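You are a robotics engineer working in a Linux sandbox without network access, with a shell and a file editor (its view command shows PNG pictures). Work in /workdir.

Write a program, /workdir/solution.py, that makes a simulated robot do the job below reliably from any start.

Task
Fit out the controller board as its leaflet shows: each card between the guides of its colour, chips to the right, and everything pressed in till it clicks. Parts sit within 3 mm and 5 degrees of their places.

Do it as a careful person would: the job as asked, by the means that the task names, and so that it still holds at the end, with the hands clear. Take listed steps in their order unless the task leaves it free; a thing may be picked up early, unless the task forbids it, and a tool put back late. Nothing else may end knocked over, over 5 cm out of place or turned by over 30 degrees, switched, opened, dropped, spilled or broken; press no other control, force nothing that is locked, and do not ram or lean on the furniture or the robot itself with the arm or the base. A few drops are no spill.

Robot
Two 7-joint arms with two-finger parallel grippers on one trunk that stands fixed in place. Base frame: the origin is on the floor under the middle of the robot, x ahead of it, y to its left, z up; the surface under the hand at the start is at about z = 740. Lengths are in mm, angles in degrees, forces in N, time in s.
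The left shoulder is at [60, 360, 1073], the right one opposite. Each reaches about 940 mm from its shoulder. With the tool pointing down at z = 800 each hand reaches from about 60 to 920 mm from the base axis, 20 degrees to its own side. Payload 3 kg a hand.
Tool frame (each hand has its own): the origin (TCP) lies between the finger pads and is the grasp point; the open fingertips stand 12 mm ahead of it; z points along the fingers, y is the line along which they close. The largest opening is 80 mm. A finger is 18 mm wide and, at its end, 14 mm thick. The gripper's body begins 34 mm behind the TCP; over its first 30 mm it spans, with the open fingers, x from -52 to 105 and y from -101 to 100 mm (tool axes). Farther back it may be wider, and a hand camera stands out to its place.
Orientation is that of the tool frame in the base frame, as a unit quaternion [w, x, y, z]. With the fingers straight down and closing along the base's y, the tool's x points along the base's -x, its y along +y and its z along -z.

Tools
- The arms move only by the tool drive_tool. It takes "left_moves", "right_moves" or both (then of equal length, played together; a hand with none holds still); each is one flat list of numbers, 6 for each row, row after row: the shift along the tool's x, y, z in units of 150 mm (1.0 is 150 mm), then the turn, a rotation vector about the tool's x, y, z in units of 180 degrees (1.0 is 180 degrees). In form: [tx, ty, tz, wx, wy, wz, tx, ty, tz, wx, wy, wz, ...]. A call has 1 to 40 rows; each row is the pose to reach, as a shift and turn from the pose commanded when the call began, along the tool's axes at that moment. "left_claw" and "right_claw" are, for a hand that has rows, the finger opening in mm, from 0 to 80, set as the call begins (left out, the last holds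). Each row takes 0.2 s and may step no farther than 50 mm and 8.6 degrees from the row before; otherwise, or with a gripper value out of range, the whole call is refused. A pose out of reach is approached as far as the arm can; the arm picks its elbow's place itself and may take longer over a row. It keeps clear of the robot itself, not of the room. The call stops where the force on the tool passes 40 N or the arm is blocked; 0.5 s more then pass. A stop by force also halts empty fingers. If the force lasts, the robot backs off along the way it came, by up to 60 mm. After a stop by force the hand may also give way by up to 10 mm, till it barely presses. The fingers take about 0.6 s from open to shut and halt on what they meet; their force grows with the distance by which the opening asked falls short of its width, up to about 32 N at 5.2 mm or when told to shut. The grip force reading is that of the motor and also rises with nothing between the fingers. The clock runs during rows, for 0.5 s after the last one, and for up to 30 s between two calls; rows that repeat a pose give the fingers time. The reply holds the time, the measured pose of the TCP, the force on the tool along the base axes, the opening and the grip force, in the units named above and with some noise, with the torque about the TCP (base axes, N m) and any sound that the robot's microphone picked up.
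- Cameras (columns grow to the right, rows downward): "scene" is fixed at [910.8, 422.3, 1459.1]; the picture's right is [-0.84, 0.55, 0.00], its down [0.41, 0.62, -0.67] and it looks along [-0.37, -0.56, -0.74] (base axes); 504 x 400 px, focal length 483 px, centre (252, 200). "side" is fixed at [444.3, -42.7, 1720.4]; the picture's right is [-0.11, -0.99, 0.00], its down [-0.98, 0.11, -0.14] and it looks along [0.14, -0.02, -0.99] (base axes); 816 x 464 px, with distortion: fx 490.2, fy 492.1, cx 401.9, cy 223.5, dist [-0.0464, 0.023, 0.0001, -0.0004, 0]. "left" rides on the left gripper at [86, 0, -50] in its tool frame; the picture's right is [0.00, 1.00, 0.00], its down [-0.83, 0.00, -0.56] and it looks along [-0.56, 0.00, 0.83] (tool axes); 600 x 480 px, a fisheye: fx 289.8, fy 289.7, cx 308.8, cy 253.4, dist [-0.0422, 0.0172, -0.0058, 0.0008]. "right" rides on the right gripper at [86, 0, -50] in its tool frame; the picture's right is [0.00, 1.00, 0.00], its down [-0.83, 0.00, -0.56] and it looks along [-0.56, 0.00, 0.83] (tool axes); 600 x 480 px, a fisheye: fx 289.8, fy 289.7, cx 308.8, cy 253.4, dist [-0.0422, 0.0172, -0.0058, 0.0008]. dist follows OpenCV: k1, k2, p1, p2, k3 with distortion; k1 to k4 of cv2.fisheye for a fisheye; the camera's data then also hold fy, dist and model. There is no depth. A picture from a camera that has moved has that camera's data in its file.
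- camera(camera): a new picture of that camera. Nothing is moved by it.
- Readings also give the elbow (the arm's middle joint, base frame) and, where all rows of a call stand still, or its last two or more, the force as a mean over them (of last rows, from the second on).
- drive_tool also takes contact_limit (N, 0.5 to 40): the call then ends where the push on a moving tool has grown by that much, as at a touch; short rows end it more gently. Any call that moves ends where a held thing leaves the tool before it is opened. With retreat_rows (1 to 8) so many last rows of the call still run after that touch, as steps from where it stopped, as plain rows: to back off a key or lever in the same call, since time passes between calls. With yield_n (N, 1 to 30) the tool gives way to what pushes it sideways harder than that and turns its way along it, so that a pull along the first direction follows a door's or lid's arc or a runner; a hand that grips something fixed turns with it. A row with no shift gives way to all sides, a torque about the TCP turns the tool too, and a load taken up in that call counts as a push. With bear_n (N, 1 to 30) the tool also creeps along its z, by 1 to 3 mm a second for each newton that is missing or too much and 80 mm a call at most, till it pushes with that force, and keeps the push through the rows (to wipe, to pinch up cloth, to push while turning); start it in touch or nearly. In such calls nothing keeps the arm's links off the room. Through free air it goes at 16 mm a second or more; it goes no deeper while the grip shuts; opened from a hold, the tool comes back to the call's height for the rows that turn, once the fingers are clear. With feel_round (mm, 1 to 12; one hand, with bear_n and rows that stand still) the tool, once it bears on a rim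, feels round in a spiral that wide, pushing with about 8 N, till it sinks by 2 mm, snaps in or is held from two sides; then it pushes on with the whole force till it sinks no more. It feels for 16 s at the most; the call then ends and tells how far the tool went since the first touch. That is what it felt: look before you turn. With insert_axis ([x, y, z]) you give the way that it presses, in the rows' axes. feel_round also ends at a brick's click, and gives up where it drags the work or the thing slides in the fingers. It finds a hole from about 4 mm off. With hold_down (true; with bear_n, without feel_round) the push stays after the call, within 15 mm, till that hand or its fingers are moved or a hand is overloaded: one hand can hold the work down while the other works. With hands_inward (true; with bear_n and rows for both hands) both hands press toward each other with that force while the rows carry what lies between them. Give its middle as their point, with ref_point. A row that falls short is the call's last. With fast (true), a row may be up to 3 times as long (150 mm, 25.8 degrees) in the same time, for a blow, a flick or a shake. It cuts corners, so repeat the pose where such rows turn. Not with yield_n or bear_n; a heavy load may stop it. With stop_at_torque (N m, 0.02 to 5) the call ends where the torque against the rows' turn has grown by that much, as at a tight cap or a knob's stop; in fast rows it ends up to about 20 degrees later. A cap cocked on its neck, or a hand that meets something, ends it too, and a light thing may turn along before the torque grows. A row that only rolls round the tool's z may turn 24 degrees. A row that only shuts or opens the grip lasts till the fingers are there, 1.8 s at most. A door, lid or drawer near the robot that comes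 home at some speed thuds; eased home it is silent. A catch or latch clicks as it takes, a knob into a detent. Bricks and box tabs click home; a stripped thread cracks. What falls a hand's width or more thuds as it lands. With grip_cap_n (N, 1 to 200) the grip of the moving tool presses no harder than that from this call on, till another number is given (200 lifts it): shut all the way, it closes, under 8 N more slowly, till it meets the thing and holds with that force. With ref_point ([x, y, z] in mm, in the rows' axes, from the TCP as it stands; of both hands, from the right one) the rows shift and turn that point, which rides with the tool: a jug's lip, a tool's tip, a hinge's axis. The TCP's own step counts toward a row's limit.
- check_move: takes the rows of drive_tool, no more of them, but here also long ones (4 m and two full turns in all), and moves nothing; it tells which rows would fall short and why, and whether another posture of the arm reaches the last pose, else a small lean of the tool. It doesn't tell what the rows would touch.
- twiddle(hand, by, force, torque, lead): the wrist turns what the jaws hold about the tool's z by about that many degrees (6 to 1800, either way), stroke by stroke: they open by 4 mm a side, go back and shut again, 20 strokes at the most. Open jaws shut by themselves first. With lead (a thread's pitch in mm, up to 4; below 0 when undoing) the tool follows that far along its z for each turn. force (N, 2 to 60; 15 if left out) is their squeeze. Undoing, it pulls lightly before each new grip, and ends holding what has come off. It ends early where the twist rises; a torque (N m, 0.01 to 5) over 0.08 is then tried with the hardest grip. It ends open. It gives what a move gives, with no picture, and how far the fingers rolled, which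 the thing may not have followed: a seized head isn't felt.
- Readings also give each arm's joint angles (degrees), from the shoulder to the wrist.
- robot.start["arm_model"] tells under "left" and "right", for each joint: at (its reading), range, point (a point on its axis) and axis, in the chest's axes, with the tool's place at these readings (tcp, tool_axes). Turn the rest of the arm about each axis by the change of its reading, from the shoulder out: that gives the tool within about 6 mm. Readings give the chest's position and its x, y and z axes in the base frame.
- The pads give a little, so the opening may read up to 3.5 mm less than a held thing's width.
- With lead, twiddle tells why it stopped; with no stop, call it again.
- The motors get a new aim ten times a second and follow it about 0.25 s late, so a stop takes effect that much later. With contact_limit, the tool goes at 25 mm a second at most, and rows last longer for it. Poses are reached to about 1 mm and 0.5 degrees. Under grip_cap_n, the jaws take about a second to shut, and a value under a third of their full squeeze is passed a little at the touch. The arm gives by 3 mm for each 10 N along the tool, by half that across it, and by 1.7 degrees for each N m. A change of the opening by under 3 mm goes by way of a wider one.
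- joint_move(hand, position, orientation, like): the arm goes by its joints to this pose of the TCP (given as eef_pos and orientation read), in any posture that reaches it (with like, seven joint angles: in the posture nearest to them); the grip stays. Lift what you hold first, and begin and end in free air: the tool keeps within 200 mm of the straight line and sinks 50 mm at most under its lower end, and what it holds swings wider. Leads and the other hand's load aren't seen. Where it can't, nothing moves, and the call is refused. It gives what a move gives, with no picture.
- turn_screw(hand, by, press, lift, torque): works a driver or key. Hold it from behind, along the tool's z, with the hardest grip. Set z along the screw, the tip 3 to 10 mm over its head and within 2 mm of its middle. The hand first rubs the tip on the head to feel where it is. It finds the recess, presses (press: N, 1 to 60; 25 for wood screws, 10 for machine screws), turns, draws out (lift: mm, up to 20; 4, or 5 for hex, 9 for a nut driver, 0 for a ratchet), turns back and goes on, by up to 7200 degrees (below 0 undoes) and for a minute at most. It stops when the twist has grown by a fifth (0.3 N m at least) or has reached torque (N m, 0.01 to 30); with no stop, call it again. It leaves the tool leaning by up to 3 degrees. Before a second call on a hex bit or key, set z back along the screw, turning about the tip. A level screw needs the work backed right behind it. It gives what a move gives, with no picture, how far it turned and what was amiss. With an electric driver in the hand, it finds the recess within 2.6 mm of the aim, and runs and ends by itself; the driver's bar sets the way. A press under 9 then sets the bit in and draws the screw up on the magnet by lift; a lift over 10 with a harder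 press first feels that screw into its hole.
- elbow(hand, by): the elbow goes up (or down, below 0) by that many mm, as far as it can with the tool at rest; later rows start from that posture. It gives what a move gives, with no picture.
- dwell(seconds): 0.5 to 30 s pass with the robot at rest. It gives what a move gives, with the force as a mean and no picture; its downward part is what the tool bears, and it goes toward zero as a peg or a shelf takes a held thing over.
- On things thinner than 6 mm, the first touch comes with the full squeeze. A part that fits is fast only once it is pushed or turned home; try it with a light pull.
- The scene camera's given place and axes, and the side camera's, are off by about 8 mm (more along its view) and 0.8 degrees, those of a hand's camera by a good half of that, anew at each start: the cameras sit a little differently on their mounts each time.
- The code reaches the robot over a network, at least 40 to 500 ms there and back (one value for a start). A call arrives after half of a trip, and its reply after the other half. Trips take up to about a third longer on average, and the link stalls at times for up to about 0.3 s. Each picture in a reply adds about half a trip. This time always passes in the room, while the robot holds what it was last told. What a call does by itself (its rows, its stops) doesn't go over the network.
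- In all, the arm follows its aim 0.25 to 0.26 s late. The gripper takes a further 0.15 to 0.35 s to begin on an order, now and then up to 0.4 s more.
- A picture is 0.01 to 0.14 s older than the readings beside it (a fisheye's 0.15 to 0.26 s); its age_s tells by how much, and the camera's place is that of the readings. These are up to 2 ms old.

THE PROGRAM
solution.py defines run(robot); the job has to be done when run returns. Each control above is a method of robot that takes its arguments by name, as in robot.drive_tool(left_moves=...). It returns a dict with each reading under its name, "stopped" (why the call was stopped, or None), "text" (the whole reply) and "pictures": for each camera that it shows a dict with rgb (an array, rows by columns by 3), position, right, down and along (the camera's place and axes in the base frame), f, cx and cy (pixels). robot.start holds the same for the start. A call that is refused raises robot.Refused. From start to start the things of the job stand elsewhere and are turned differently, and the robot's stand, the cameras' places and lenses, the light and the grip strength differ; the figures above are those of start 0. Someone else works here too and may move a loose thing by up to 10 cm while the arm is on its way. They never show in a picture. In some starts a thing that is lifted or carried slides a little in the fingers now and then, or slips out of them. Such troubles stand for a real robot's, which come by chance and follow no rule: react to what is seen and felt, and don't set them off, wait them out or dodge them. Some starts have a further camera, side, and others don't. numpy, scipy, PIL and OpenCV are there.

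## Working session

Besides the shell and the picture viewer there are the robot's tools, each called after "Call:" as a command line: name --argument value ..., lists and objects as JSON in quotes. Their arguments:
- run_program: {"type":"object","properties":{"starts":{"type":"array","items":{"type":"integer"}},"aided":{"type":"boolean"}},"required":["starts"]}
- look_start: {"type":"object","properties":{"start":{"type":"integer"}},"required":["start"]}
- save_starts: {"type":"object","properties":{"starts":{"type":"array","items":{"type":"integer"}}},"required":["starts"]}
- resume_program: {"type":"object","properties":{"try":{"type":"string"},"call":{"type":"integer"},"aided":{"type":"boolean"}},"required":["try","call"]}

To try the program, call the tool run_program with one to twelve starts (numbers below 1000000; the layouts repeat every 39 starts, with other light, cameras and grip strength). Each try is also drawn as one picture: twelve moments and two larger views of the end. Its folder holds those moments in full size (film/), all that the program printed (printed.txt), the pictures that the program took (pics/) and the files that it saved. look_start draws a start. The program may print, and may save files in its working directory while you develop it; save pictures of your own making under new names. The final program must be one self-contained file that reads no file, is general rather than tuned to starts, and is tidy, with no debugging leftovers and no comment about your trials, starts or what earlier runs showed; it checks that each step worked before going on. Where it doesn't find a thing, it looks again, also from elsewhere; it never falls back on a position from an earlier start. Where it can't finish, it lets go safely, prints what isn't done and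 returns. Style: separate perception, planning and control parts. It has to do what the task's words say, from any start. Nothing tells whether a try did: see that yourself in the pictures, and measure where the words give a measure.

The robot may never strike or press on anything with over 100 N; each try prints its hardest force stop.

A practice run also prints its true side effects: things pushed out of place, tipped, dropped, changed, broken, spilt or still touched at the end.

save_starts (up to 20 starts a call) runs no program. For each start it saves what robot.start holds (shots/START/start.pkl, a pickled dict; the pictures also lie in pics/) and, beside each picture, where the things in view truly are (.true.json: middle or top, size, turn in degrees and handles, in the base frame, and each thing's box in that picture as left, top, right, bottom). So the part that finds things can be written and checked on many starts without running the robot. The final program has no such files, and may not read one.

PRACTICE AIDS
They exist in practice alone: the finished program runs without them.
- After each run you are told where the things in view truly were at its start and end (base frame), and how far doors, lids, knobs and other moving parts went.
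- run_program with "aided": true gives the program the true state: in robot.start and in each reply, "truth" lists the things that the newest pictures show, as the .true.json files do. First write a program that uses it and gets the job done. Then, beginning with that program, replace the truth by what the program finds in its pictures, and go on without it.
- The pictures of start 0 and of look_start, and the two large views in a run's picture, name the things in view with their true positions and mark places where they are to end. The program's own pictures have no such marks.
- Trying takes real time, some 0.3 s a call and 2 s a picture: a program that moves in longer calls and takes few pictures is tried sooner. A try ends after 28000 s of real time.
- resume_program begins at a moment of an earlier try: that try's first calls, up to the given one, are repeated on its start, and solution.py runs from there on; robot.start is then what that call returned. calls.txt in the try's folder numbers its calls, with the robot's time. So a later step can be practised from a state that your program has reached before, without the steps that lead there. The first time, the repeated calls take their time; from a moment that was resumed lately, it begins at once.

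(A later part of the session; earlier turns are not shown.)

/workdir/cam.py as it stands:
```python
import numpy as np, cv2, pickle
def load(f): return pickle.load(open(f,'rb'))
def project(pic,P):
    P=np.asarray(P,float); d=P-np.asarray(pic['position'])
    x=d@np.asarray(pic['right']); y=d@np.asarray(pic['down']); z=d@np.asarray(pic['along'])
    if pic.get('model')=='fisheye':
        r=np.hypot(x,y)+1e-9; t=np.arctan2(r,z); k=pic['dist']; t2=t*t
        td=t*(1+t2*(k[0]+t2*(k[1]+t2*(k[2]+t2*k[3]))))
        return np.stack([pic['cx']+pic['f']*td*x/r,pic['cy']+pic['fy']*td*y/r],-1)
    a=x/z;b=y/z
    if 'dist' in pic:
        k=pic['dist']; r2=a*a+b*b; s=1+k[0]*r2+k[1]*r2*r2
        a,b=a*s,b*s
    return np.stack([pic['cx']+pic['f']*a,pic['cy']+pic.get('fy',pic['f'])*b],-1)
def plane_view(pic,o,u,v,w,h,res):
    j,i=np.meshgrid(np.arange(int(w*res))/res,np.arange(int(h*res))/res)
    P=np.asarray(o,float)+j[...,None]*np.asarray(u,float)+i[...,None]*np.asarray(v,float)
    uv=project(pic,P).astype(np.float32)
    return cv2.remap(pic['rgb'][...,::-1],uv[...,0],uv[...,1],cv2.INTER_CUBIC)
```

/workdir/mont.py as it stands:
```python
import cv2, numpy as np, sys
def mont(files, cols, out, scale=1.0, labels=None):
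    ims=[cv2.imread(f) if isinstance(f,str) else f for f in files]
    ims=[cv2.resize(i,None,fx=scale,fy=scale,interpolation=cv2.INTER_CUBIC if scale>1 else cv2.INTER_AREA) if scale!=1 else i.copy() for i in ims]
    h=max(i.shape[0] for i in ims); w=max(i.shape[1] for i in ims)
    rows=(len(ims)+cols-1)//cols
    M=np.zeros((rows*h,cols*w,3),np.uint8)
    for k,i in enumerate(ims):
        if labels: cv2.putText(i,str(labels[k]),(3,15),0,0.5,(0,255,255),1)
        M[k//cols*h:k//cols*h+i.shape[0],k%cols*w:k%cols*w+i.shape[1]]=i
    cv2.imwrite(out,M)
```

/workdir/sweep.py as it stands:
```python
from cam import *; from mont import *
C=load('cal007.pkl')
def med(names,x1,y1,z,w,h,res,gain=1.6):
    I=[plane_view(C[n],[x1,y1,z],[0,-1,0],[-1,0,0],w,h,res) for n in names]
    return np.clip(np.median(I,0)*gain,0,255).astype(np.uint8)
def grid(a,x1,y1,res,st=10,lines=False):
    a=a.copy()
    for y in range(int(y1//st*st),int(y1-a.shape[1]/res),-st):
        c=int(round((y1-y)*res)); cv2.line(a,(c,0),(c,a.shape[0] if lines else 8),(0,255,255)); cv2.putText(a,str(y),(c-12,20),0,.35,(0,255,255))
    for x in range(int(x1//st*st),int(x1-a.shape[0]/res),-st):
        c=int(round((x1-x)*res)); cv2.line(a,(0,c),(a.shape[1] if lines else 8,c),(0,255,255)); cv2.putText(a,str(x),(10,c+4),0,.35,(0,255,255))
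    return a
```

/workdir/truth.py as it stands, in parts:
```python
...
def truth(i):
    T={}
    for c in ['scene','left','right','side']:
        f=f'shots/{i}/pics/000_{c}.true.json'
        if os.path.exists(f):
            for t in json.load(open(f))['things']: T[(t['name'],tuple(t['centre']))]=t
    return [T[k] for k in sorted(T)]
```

View /workdir/v/a.png

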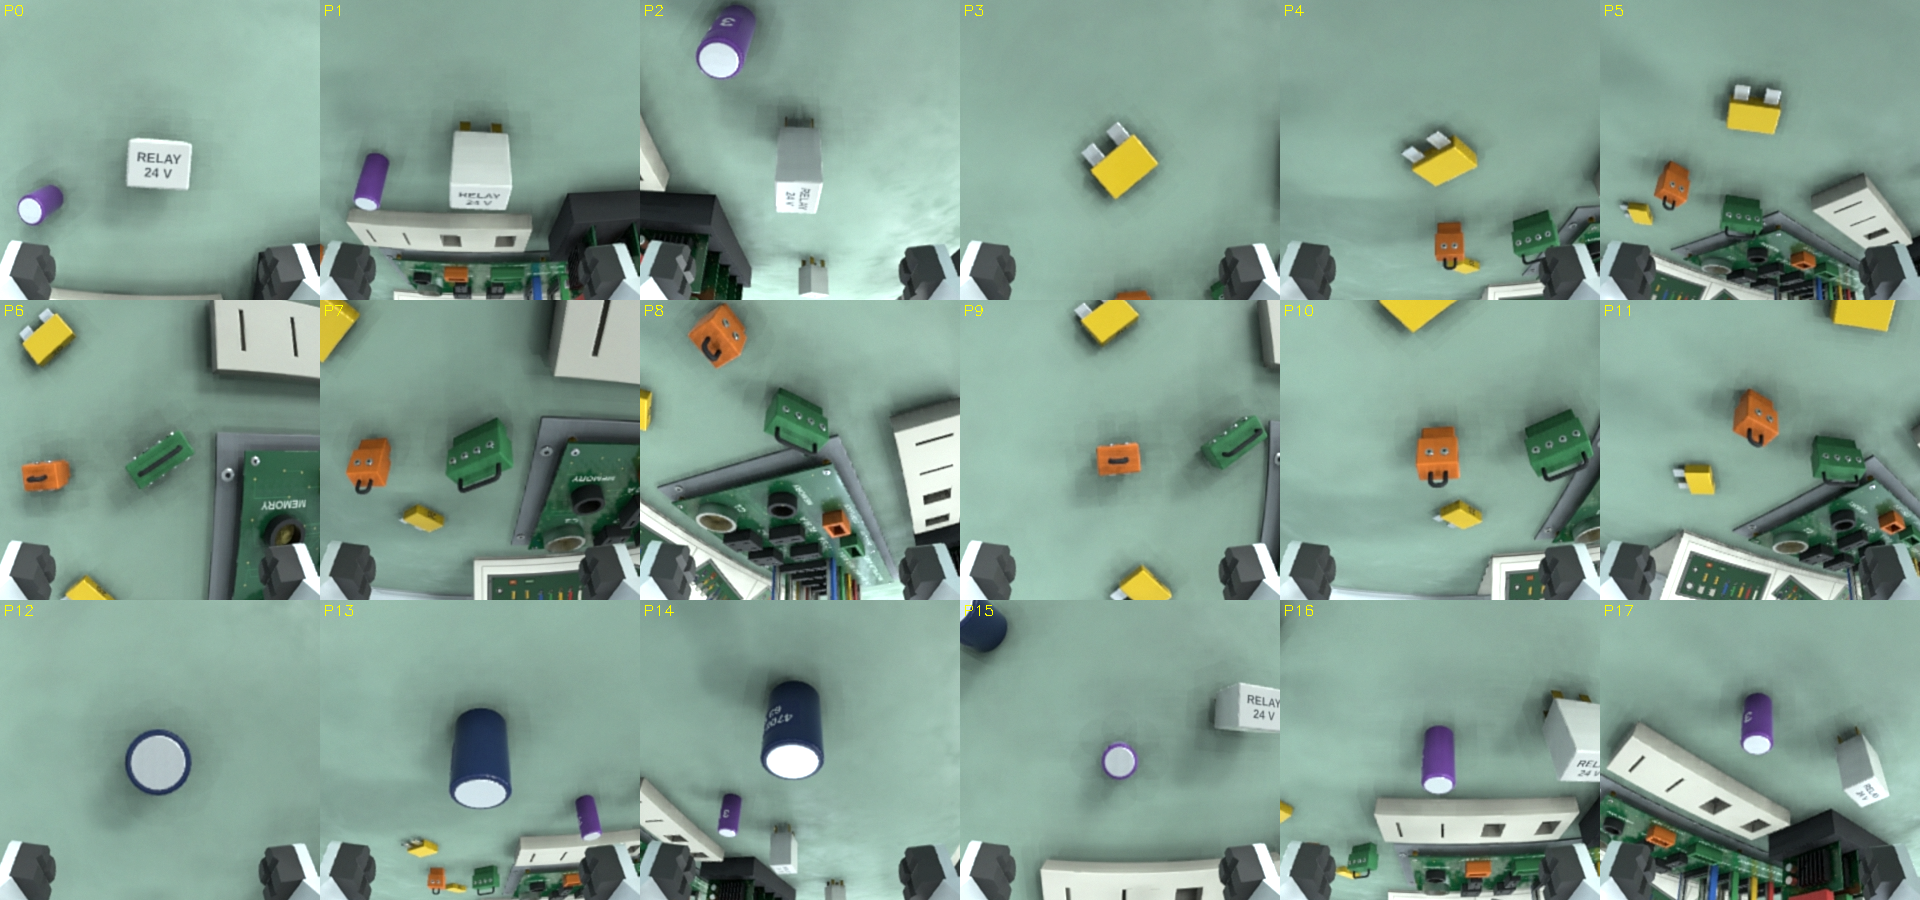

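View /workdir/v/b.png

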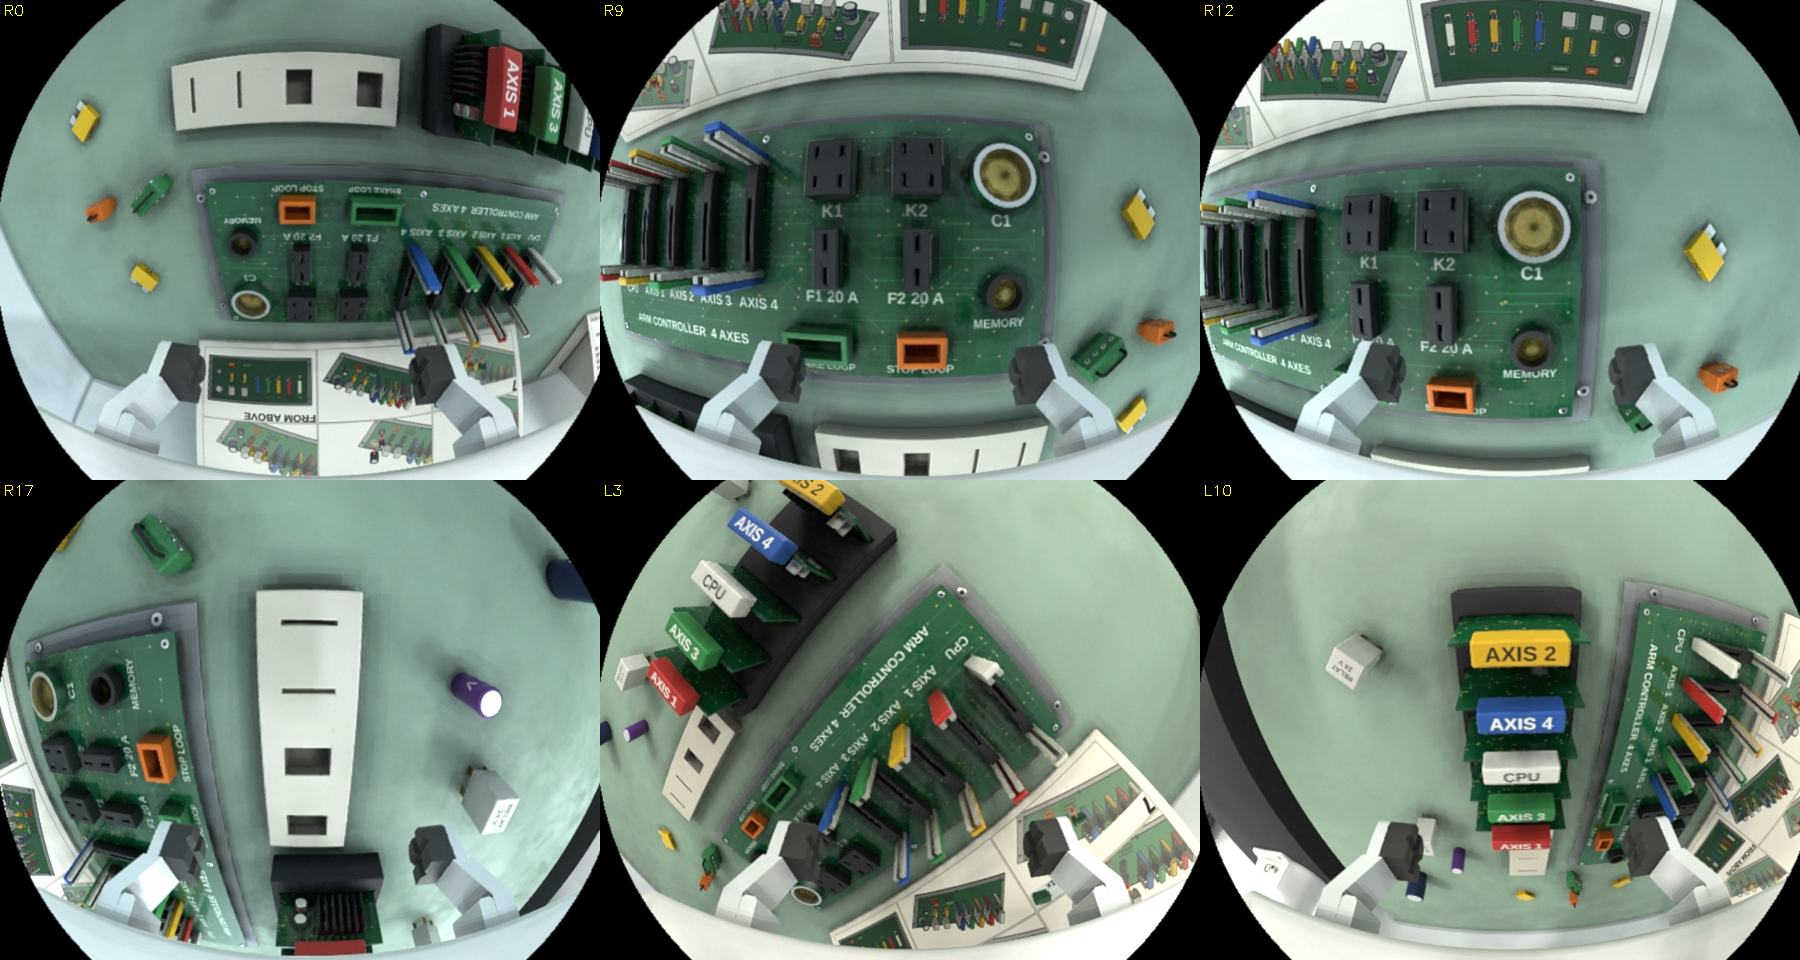

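```bash
cd /workdir; ls runs/005_start3 v; python -c "
from mont import *; from cam import *
import glob
fs=sorted(glob.glob('runs/005_start3/leaf*.pkl'))
ims=[np.clip(load(f)['rgb'][...,::-1]*1.2,0,255).astype(np.uint8) for f in fs]
mont(ims,3,'v/a.png',1,fs)
"
```

```text
runs/005_start3:
board0.pkl
board1.pkl
board2.pkl
board3.pkl
board4.pkl
board5.pkl
calls.txt
film
film.png
leaf0.pkl
leaf1.pkl
leaf2.pkl
leaf3.pkl
leaf4.pkl
leaf5.pkl
leaf6.pkl
leaf7.pkl
leaf8.pkl
pics
printed.txt
solution.py

v:
a.png
b.png
```

View /workdir/v/a.png

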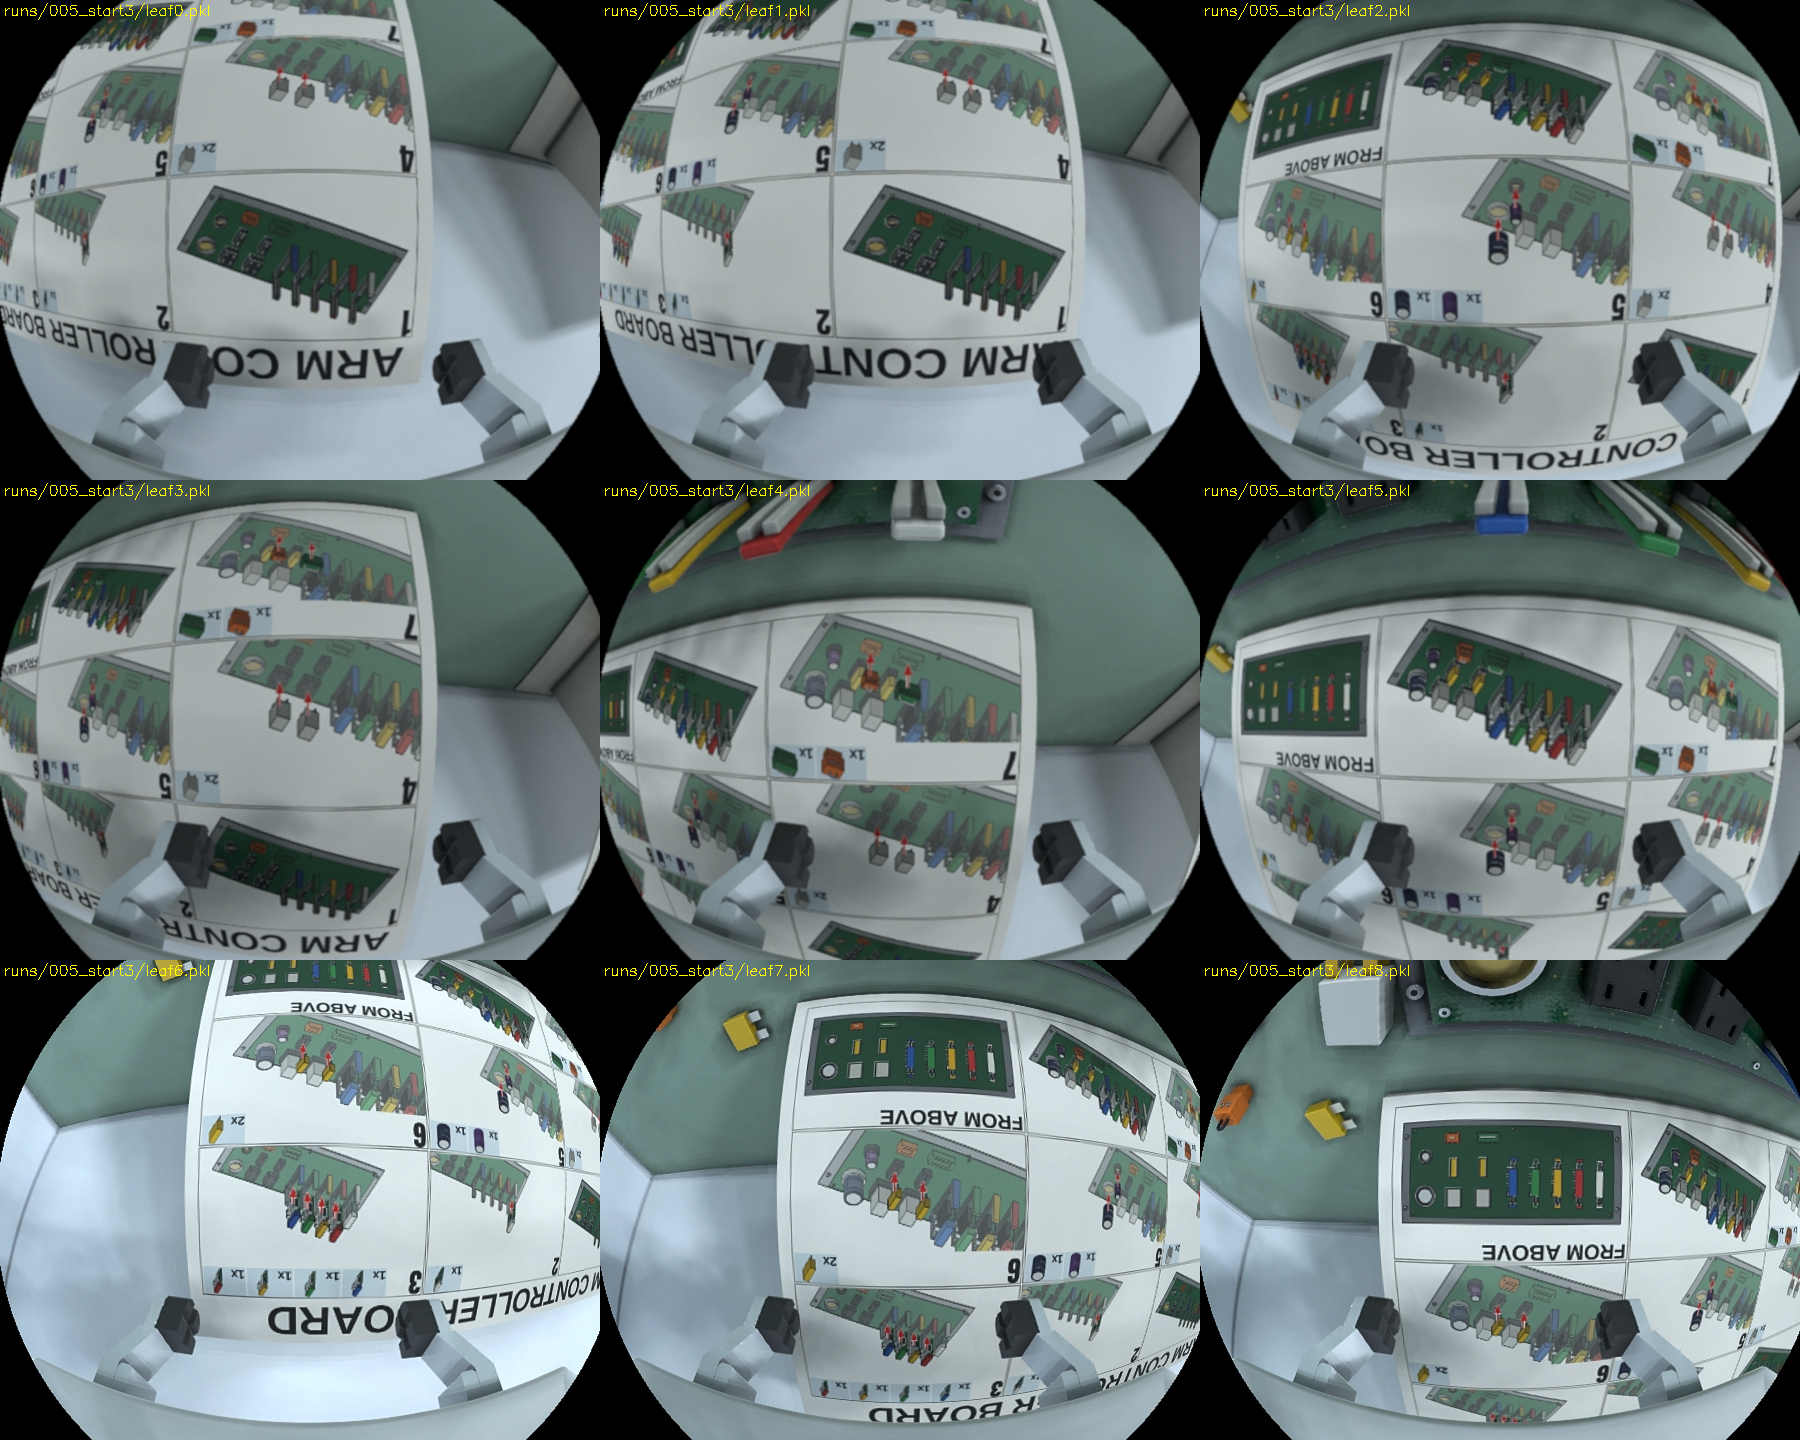

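View /workdir/start0/pics/000_scene.png

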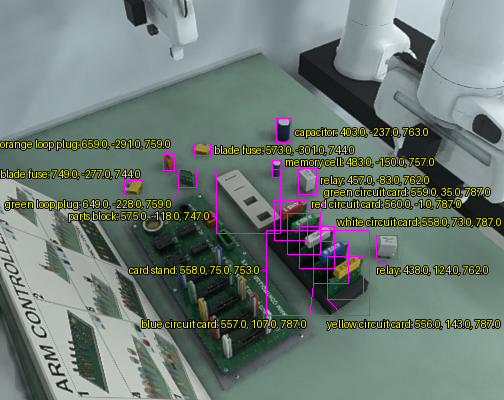

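```bash
cd /workdir; python -c "
from mont import *; from cam import *
f=lambda k: np.clip(load(f'runs/005_start3/leaf{k}.pkl')['rgb'][...,::-1]*1.7,0,255).astype(np.uint8)
a=f(4)[120:310,160:400][::-1,::-1]; b=f(5)[130:290,180:440][::-1,::-1]; c=f(8)[140:290,190:430][::-1,::-1]
C=load('cal007.pkl'); d=np.clip(C['R12']['rgb'][...,::-1]*1.5,0,255).astype(np.uint8)[0:120,210:470]
mont([a,b,c,d],2,'v/a.png',3.6)
"
```

```text
(no output)
```

View /workdir/v/a.png

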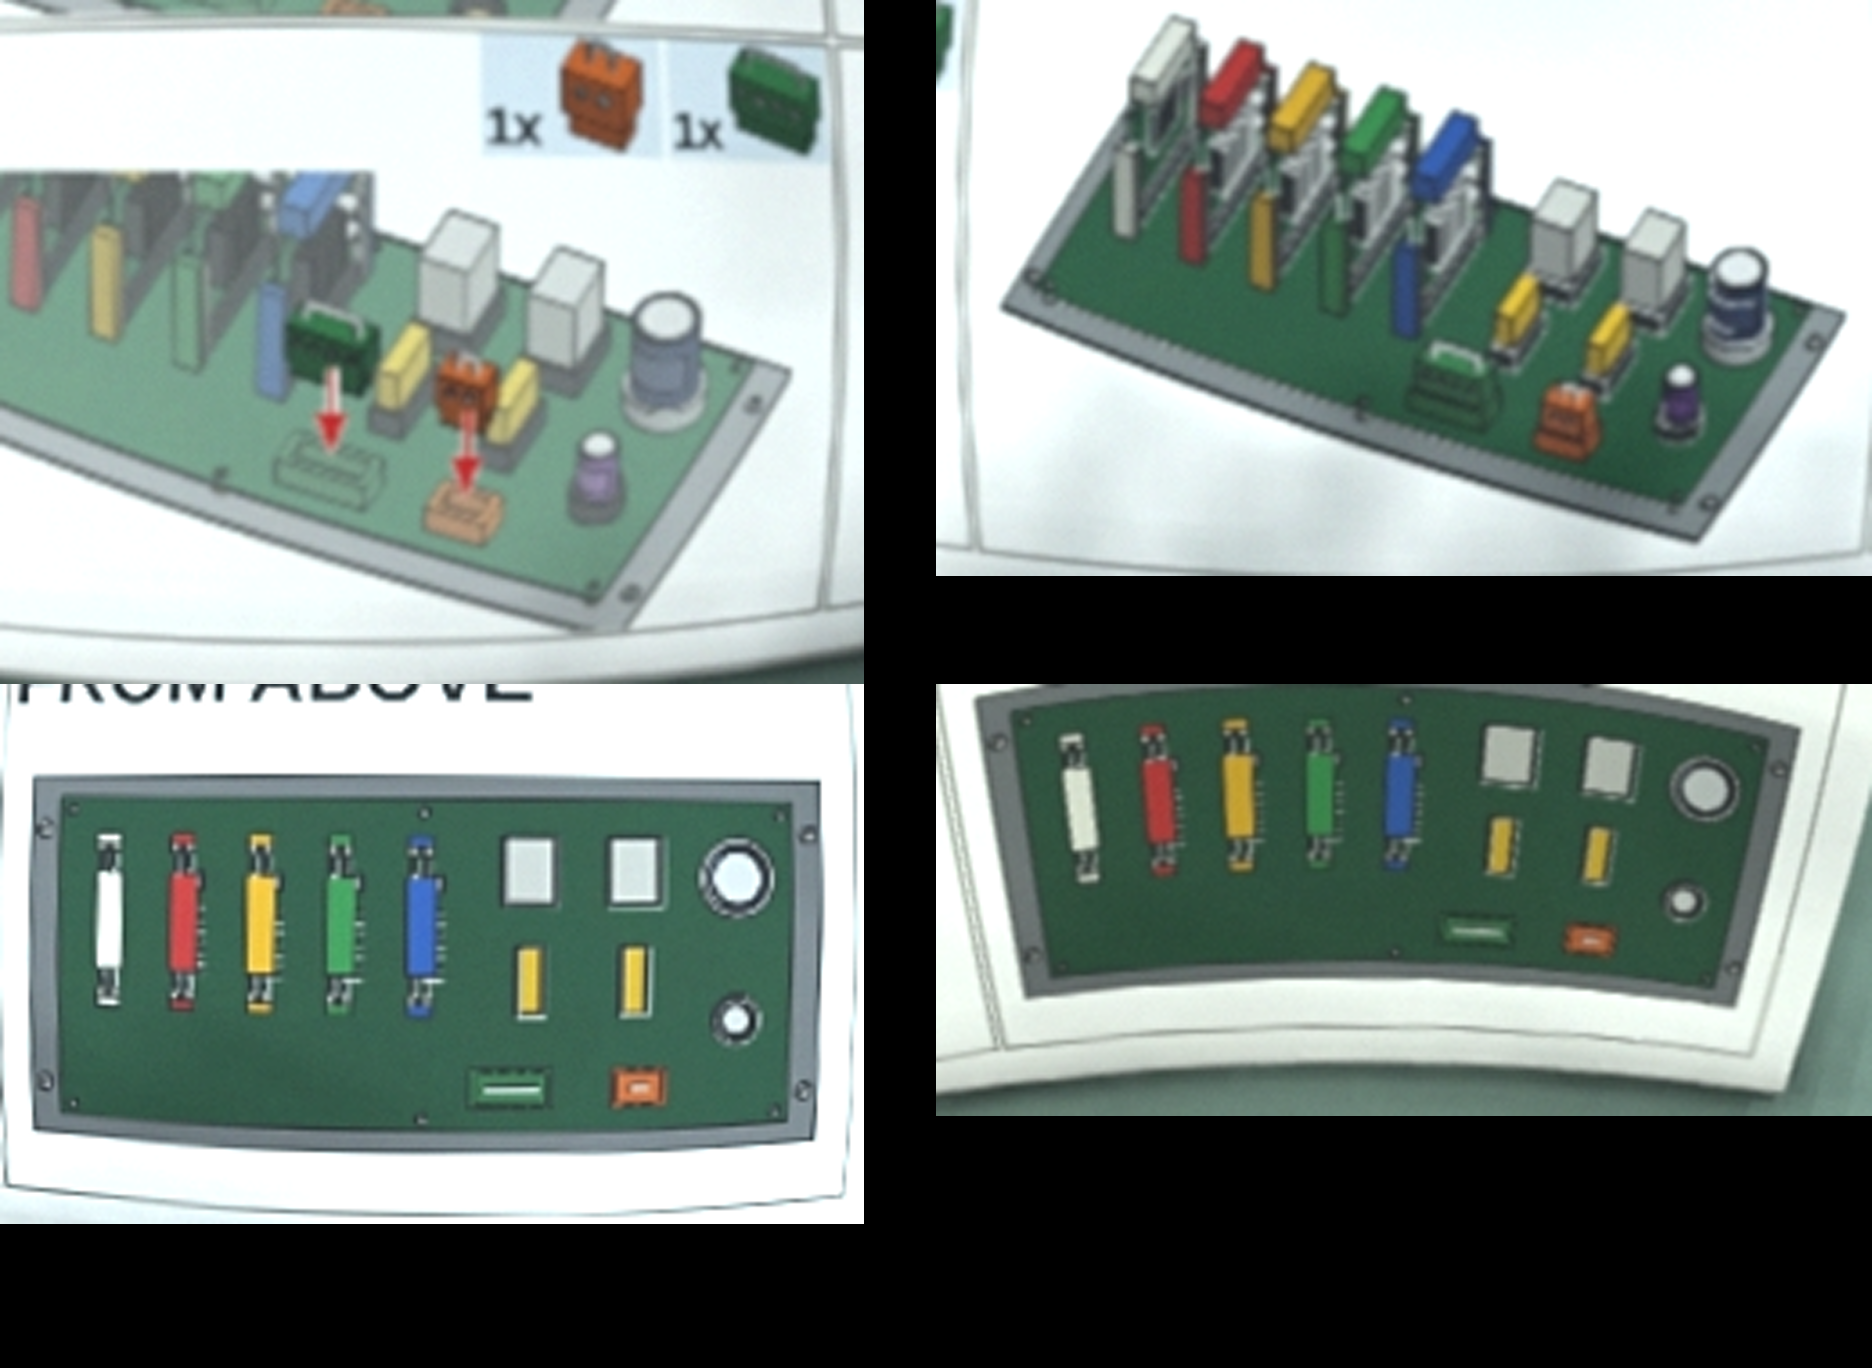

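```bash
cd /workdir; python -c "
from sweep import *
a=grid(med(['R16','R17','R18'],610,-30,755,180,70,8,1.2),610,-30,8,10)
b=grid(med(['R16'],610,-30,755,180,70,8,1.2),610,-30,8,10)
cv2.imwrite('v/a.png',np.vstack([a,b]))
f=lambda n: np.clip(C[n]['rgb'][...,::-1]*1.7,0,255).astype(np.uint8)
mont([f('L11')[100:340,150:470],f('L12')[120:360,150:470],f('L10')[90:330,160:480],f('R0')[0:240,280:600]],2,'v/b.png',2.8)
"
```

```text
(no output)
```

View /workdir/v/a.png

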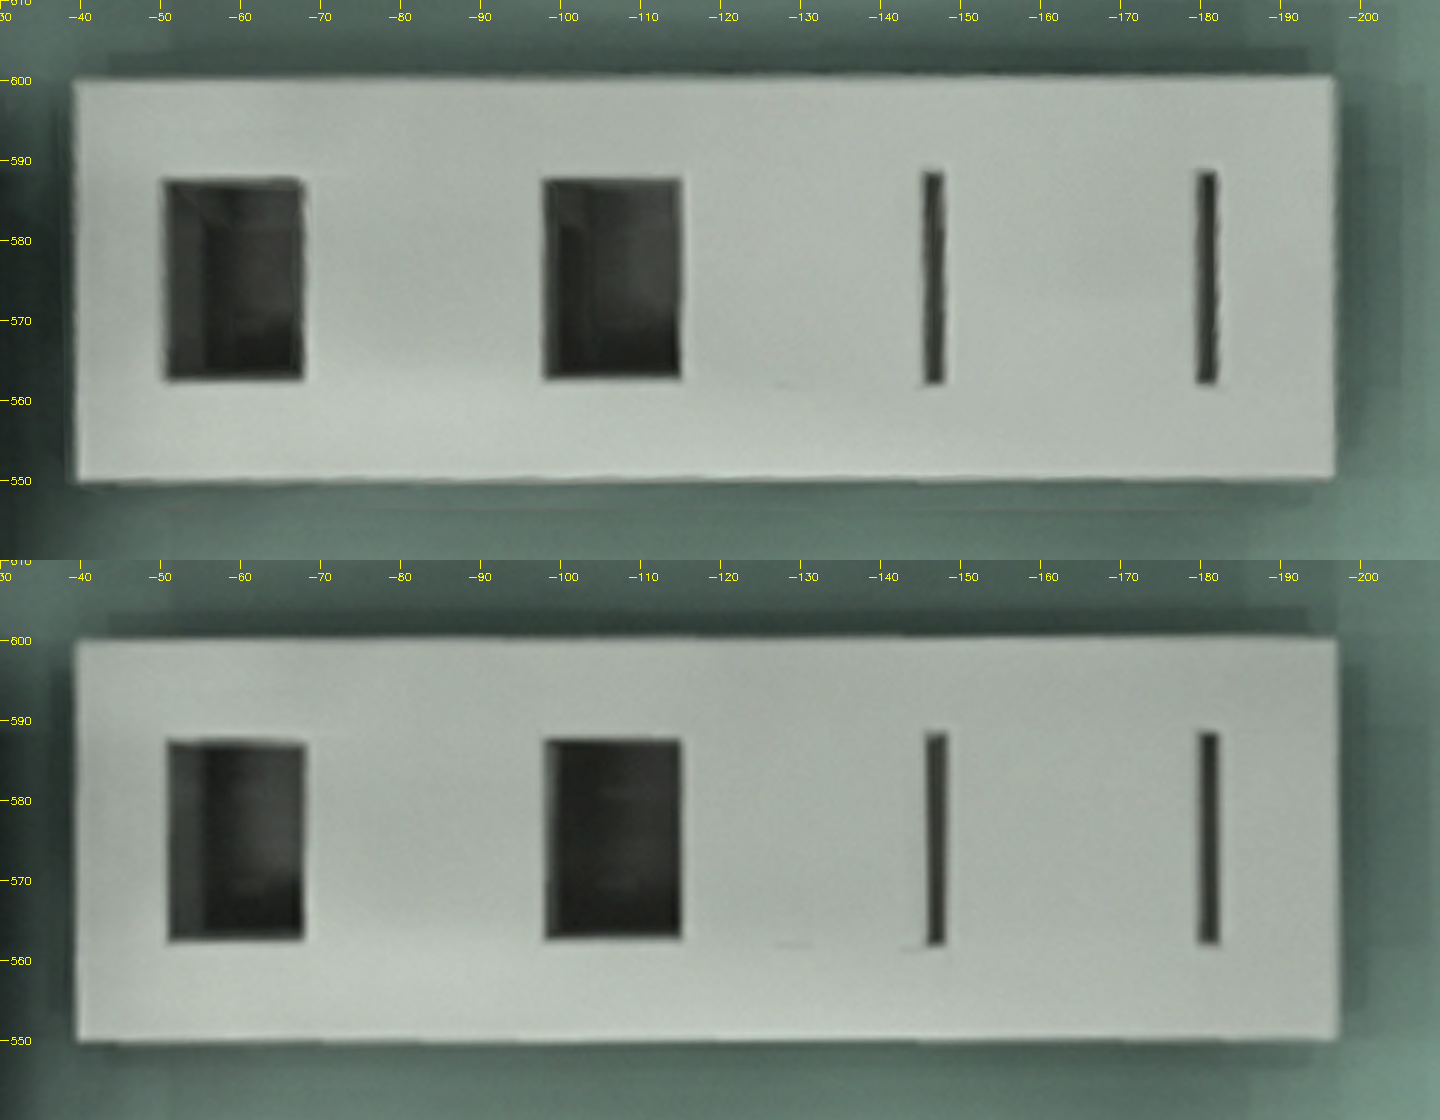

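View /workdir/v/b.png

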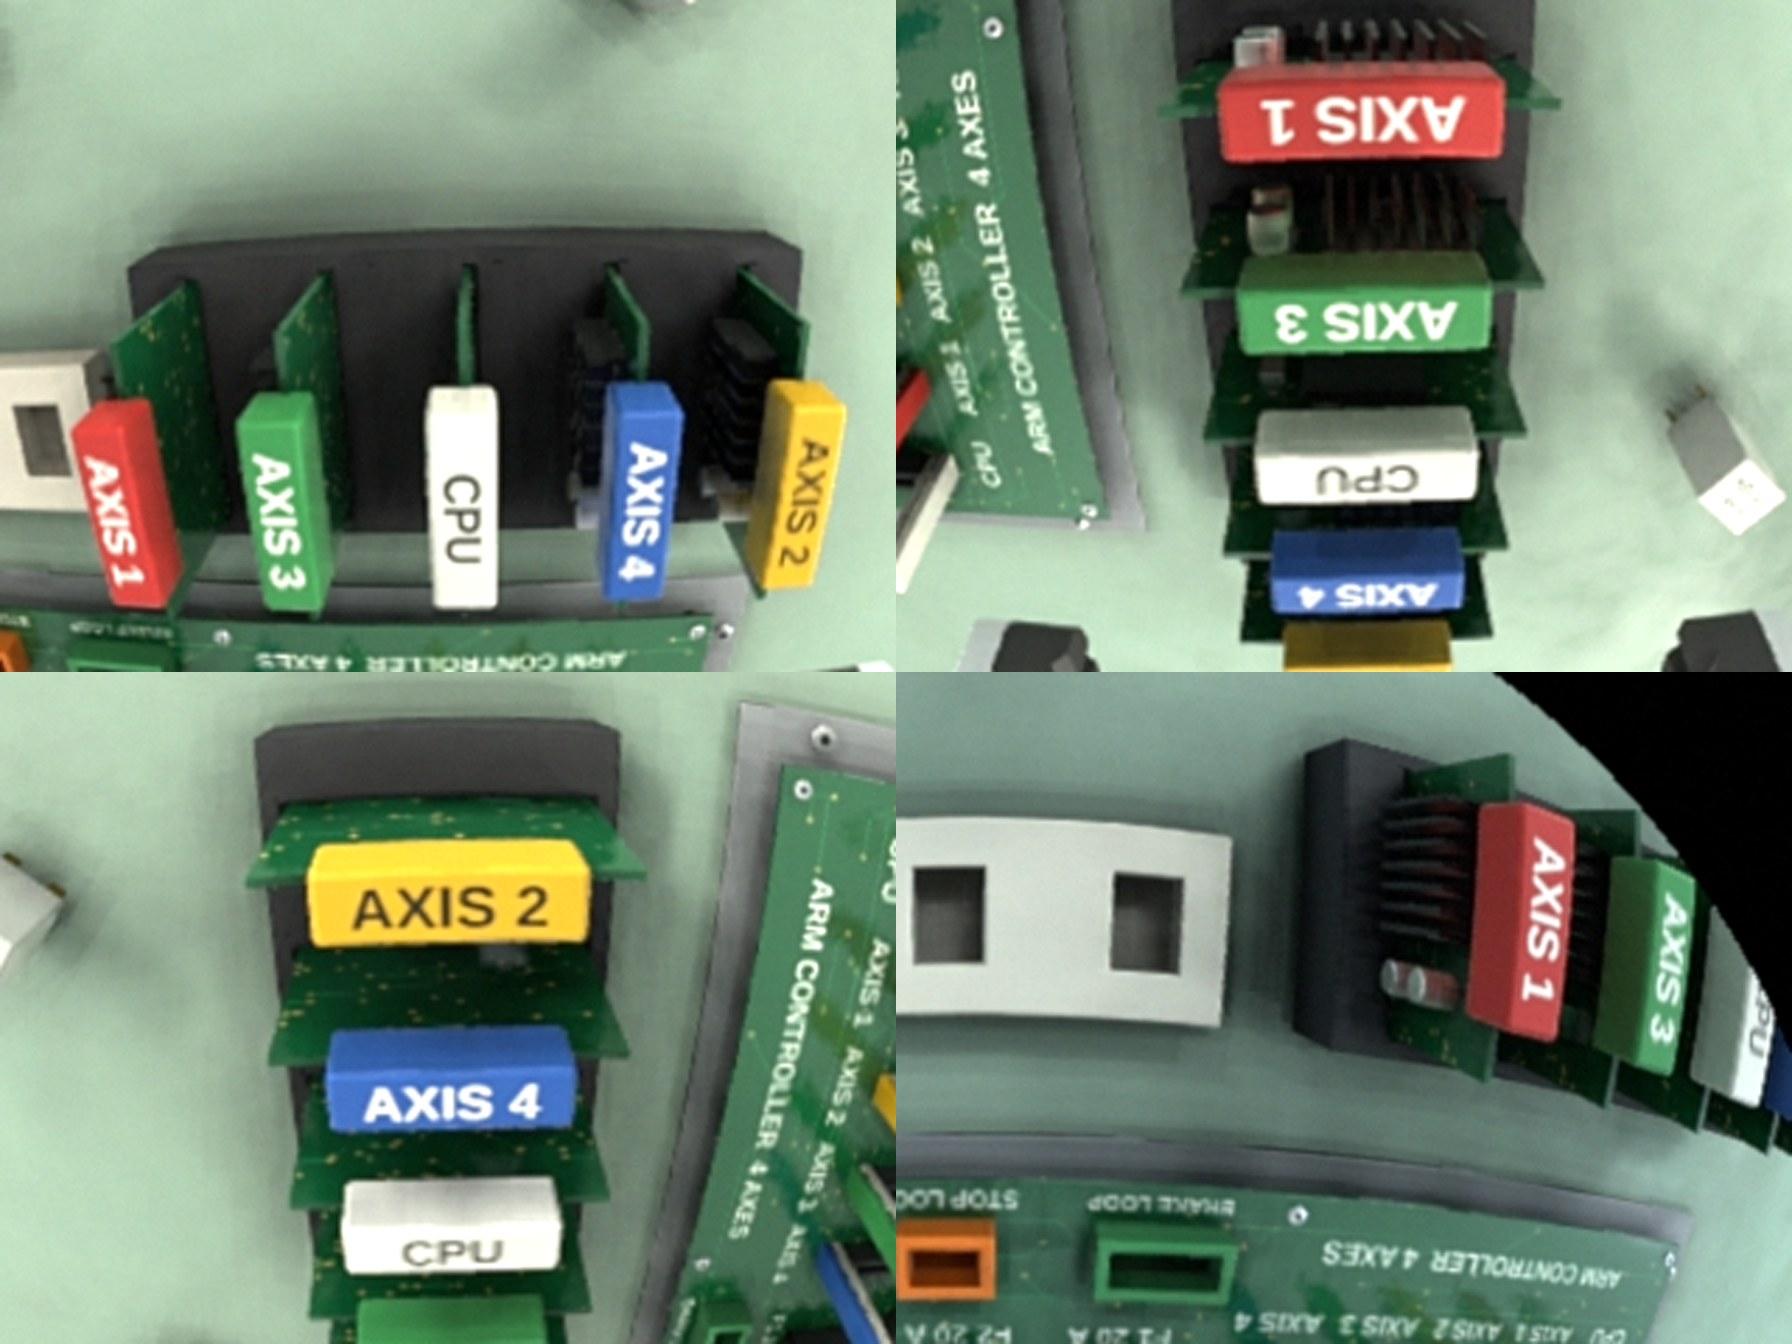

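```bash
cd /workdir; python -c "
from cam import *; from truth import *
s=load('shots/0/start.pkl'); print(list(s))
for h in ['left','right']:
    for k,v in s['arm_model'][h].items(): print(h,k,v)
for i in range(39):
    T=truth(i); b=[t for t in T if t['name']=='parts block'][0]; s=load(f'shots/{i}/start.pkl'); st=[t for t in T if t['name']=='card stand'][0]
    print(i,np.array(b['centre'][:2])+[145,108.5],b['yaw'],st['centre'][:2],st['yaw'],s['chest position'],end=' | ' if i%2==0 else '\n')
"
```

```text
['stopped', 'text', 't', 'left_eef_pos', 'left_orientation', 'left_wrist_force', 'left_torque', 'left_grip_width', 'left_grasp_force', 'left_joint angles', 'left_elbow', 'right_eef_pos', 'right_orientation', 'right_wrist_force', 'right_torque', 'right_grip_width', 'right_grasp_force', 'right_joint angles', 'right_elbow', 'chest position', 'chest axes', 'pictures', 'arm_model']
left at [16.36, -11.21, 6.72, 138.41, 1.63, 52.75, 21.96]
left range [[-164.0, 164.0], [-99.0, 99.0], [-164.0, 164.0], [6.0, 174.0], [-164.0, 164.0], [-33.0, 179.0], [-209.0, 119.0]]
left point [[60.0, 360.0, 0.0], [60.0, 360.0, 0.0], [1.0, 377.3, 310.0], [75.4, 345.4, 325.9], [404.3, 210.3, 159.0], [404.3, 210.3, 159.0], [485.9, 177.4, 52.0]]
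left axis [[0.0, 0.0, -1.0], [0.2816, 0.9595, 0.0], [0.1866, -0.0548, -0.9809], [0.3897, 0.9207, 0.0227], [-0.7382, 0.2975, 0.6054], [0.3739, 0.9275, 0.0], [0.0001, -0.0001, 1.0]]
left slides [False, False, False, False, False, False, False]
left tcp [485.9, 177.4, -48.0]
left tool_axes [[-1.0, 0.0, 0.0001], [0.0, 1.0, 0.0001], [-0.0001, 0.0001, -1.0]]
right at [3.97, 6.1, 1.58, 118.7, -0.21, 55.19, 5.64]
right range [[-164.0, 164.0], [-99.0, 99.0], [-164.0, 164.0], [6.0, 174.0], [-164.0, 164.0], [-33.0, 179.0], [-209.0, 119.0]]
right point [[60.0, -360.0, 0.0], [60.0, -360.0, 0.0], [93.5, -357.7, 314.2], [175.1, -349.7, 305.5], [535.8, -314.3, 154.1], [535.8, -314.3, 154.1], [623.4, -305.6, 47.1]]
right axis [[0.0, 0.0, 1.0], [-0.0693, 0.9976, 0.0], [0.106, 0.0074, 0.9943], [-0.0966, 0.9953, 0.0029], [0.8172, 0.081, -0.5707], [-0.0987, 0.9951, 0.0], [0.0002, 0.0, -1.0]]
right slides [False, False, False, False, False, False, False]
right tcp [623.4, -305.6, -52.9]
right tool_axes [[-1.0, -0.0004, -0.0002], [-0.0004, 1.0, 0.0], [0.0002, 0.0, -1.0]]
0 [720.   -9.5] -90.0 [558.0, 75.0] -89.0 [-0.1, -0.1, 1073.1] | 1 [720.   -9.5] -90.0 [574.0, 146.0] -108.0 [-0.3, 0.0, 1073.0]
2 [720.   -9.5] -90.0 [555.0, 100.0] -90.0 [-0.2, -0.1, 1072.8] | 3 [720.   -9.5] -90.0 [560.0, 79.0] -96.0 [-0.2, -0.0, 1072.9]
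4 [720.   -9.5] -90.0 [575.0, 115.0] -90.0 [-0.1, 0.1, 1073.3] | 5 [720.  -59.5] -90.0 [575.0, 65.0] -90.0 [-0.2, -0.0, 1072.9]
6 [720.   -9.5] -90.0 [565.0, 163.0] -103.0 [0.0, -0.1, 1073.1] | 7 [720.  -10.5] -90.0 [563.0, 171.0] -106.0 [-0.0, -0.0, 1072.8]
8 [770.  -59.5] -90.0 [576.0, 81.0] -83.0 [-0.1, -0.1, 1072.9] | 9 [720.   -9.5] -90.0 [554.0, 120.0] -90.0 [-0.1, -0.1, 1073.0]
10 [720.  -59.5] -90.0 [567.0, 78.0] -84.0 [0.1, 0.0, 1073.0] | 11 [720.   -9.5] -90.0 [556.0, 148.0] -89.0 [-0.2, -0.0, 1073.1]
12 [720.   -9.5] -90.0 [528.0, 134.0] -97.0 [-0.0, -0.0, 1073.1] | 13 [ 770.  -109.5] -90.0 [625.0, 15.0] -90.0 [-0.0, 0.1, 1073.0]
14 [720.  -59.5] -90.0 [518.0, 32.0] -90.0 [0.0, 0.1, 1073.0] | 15 [770.  -60.5] -90.0 [625.0, 65.0] -90.0 [0.0, 0.1, 1072.9]
16 [720.  -10.5] -90.0 [563.0, 170.0] -95.0 [0.1, 0.1, 1072.9] | 17 [820.   -9.5] -90.0 [636.0, 89.0] -90.0 [-0.1, -0.1, 1073.0]
18 [720.  -59.5] -90.0 [577.0, 123.0] -95.0 [-0.2, -0.2, 1073.2] | 19 [770.  -10.5] -90.0 [621.0, 135.0] -94.0 [-0.0, -0.0, 1073.0]
20 [720.   -9.5] -90.0 [558.0, 130.0] -100.0 [-0.1, -0.1, 1072.9] | 21 [ 720.  -109.5] -90.0 [554.0, 38.0] -90.0 [-0.1, -0.0, 1073.0]
22 [820.  -10.5] -90.0 [675.0, 125.0] -88.0 [-0.2, -0.1, 1072.9] | 23 [720.   -9.5] -90.0 [567.0, 126.0] -91.0 [0.1, 0.1, 1072.9]
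24 [ 720.  -109.5] -90.0 [523.0, -14.0] -76.0 [-0.0, -0.0, 1073.1] | 25 [720.   -9.5] -90.0 [555.0, 154.0] -93.0 [0.1, -0.0, 1073.1]
26 [720.   -9.5] -90.0 [545.0, 148.0] -112.0 [0.1, 0.1, 1072.8] | 27 [820.   -9.5] -90.0 [605.0, 92.0] -90.0 [-0.1, -0.1, 1073.1]
28 [820.  -60.5] -90.0 [656.0, 46.0] -90.0 [-0.2, 0.3, 1073.1] | 29 [720.   -9.5] -90.0 [571.0, 145.0] -89.0 [0.0, -0.1, 1073.0]
30 [ 770.  -109.5] -90.0 [620.0, 9.0] -86.0 [-0.1, 0.2, 1073.0] | 31 [720.   -9.5] -90.0 [508.0, 99.0] -95.0 [0.1, 0.0, 1072.9]
32 [ 770.  -109.5] -90.0 [629.0, 81.0] -92.0 [-0.0, -0.1, 1073.0] | 33 [720.  -60.5] -90.0 [574.0, 33.0] -93.0 [0.1, -0.0, 1073.1]
34 [720.   -9.5] -90.0 [540.0, 126.0] -86.0 [0.2, -0.1, 1073.2] | 35 [820.  -10.5] -90.0 [627.0, 135.0] -74.0 [0.2, -0.0, 1073.1]
36 [770.   -9.5] -90.0 [625.0, 115.0] -90.0 [-0.1, -0.1, 1072.8] | 37 [720.  -10.5] -90.0 [558.0, 112.0] -78.0 [-0.2, 0.1, 1073.0]
38 [820.   -9.5] -90.0 [635.0, 110.0] -89.0 [0.1, 0.0, 1072.9] | 
```

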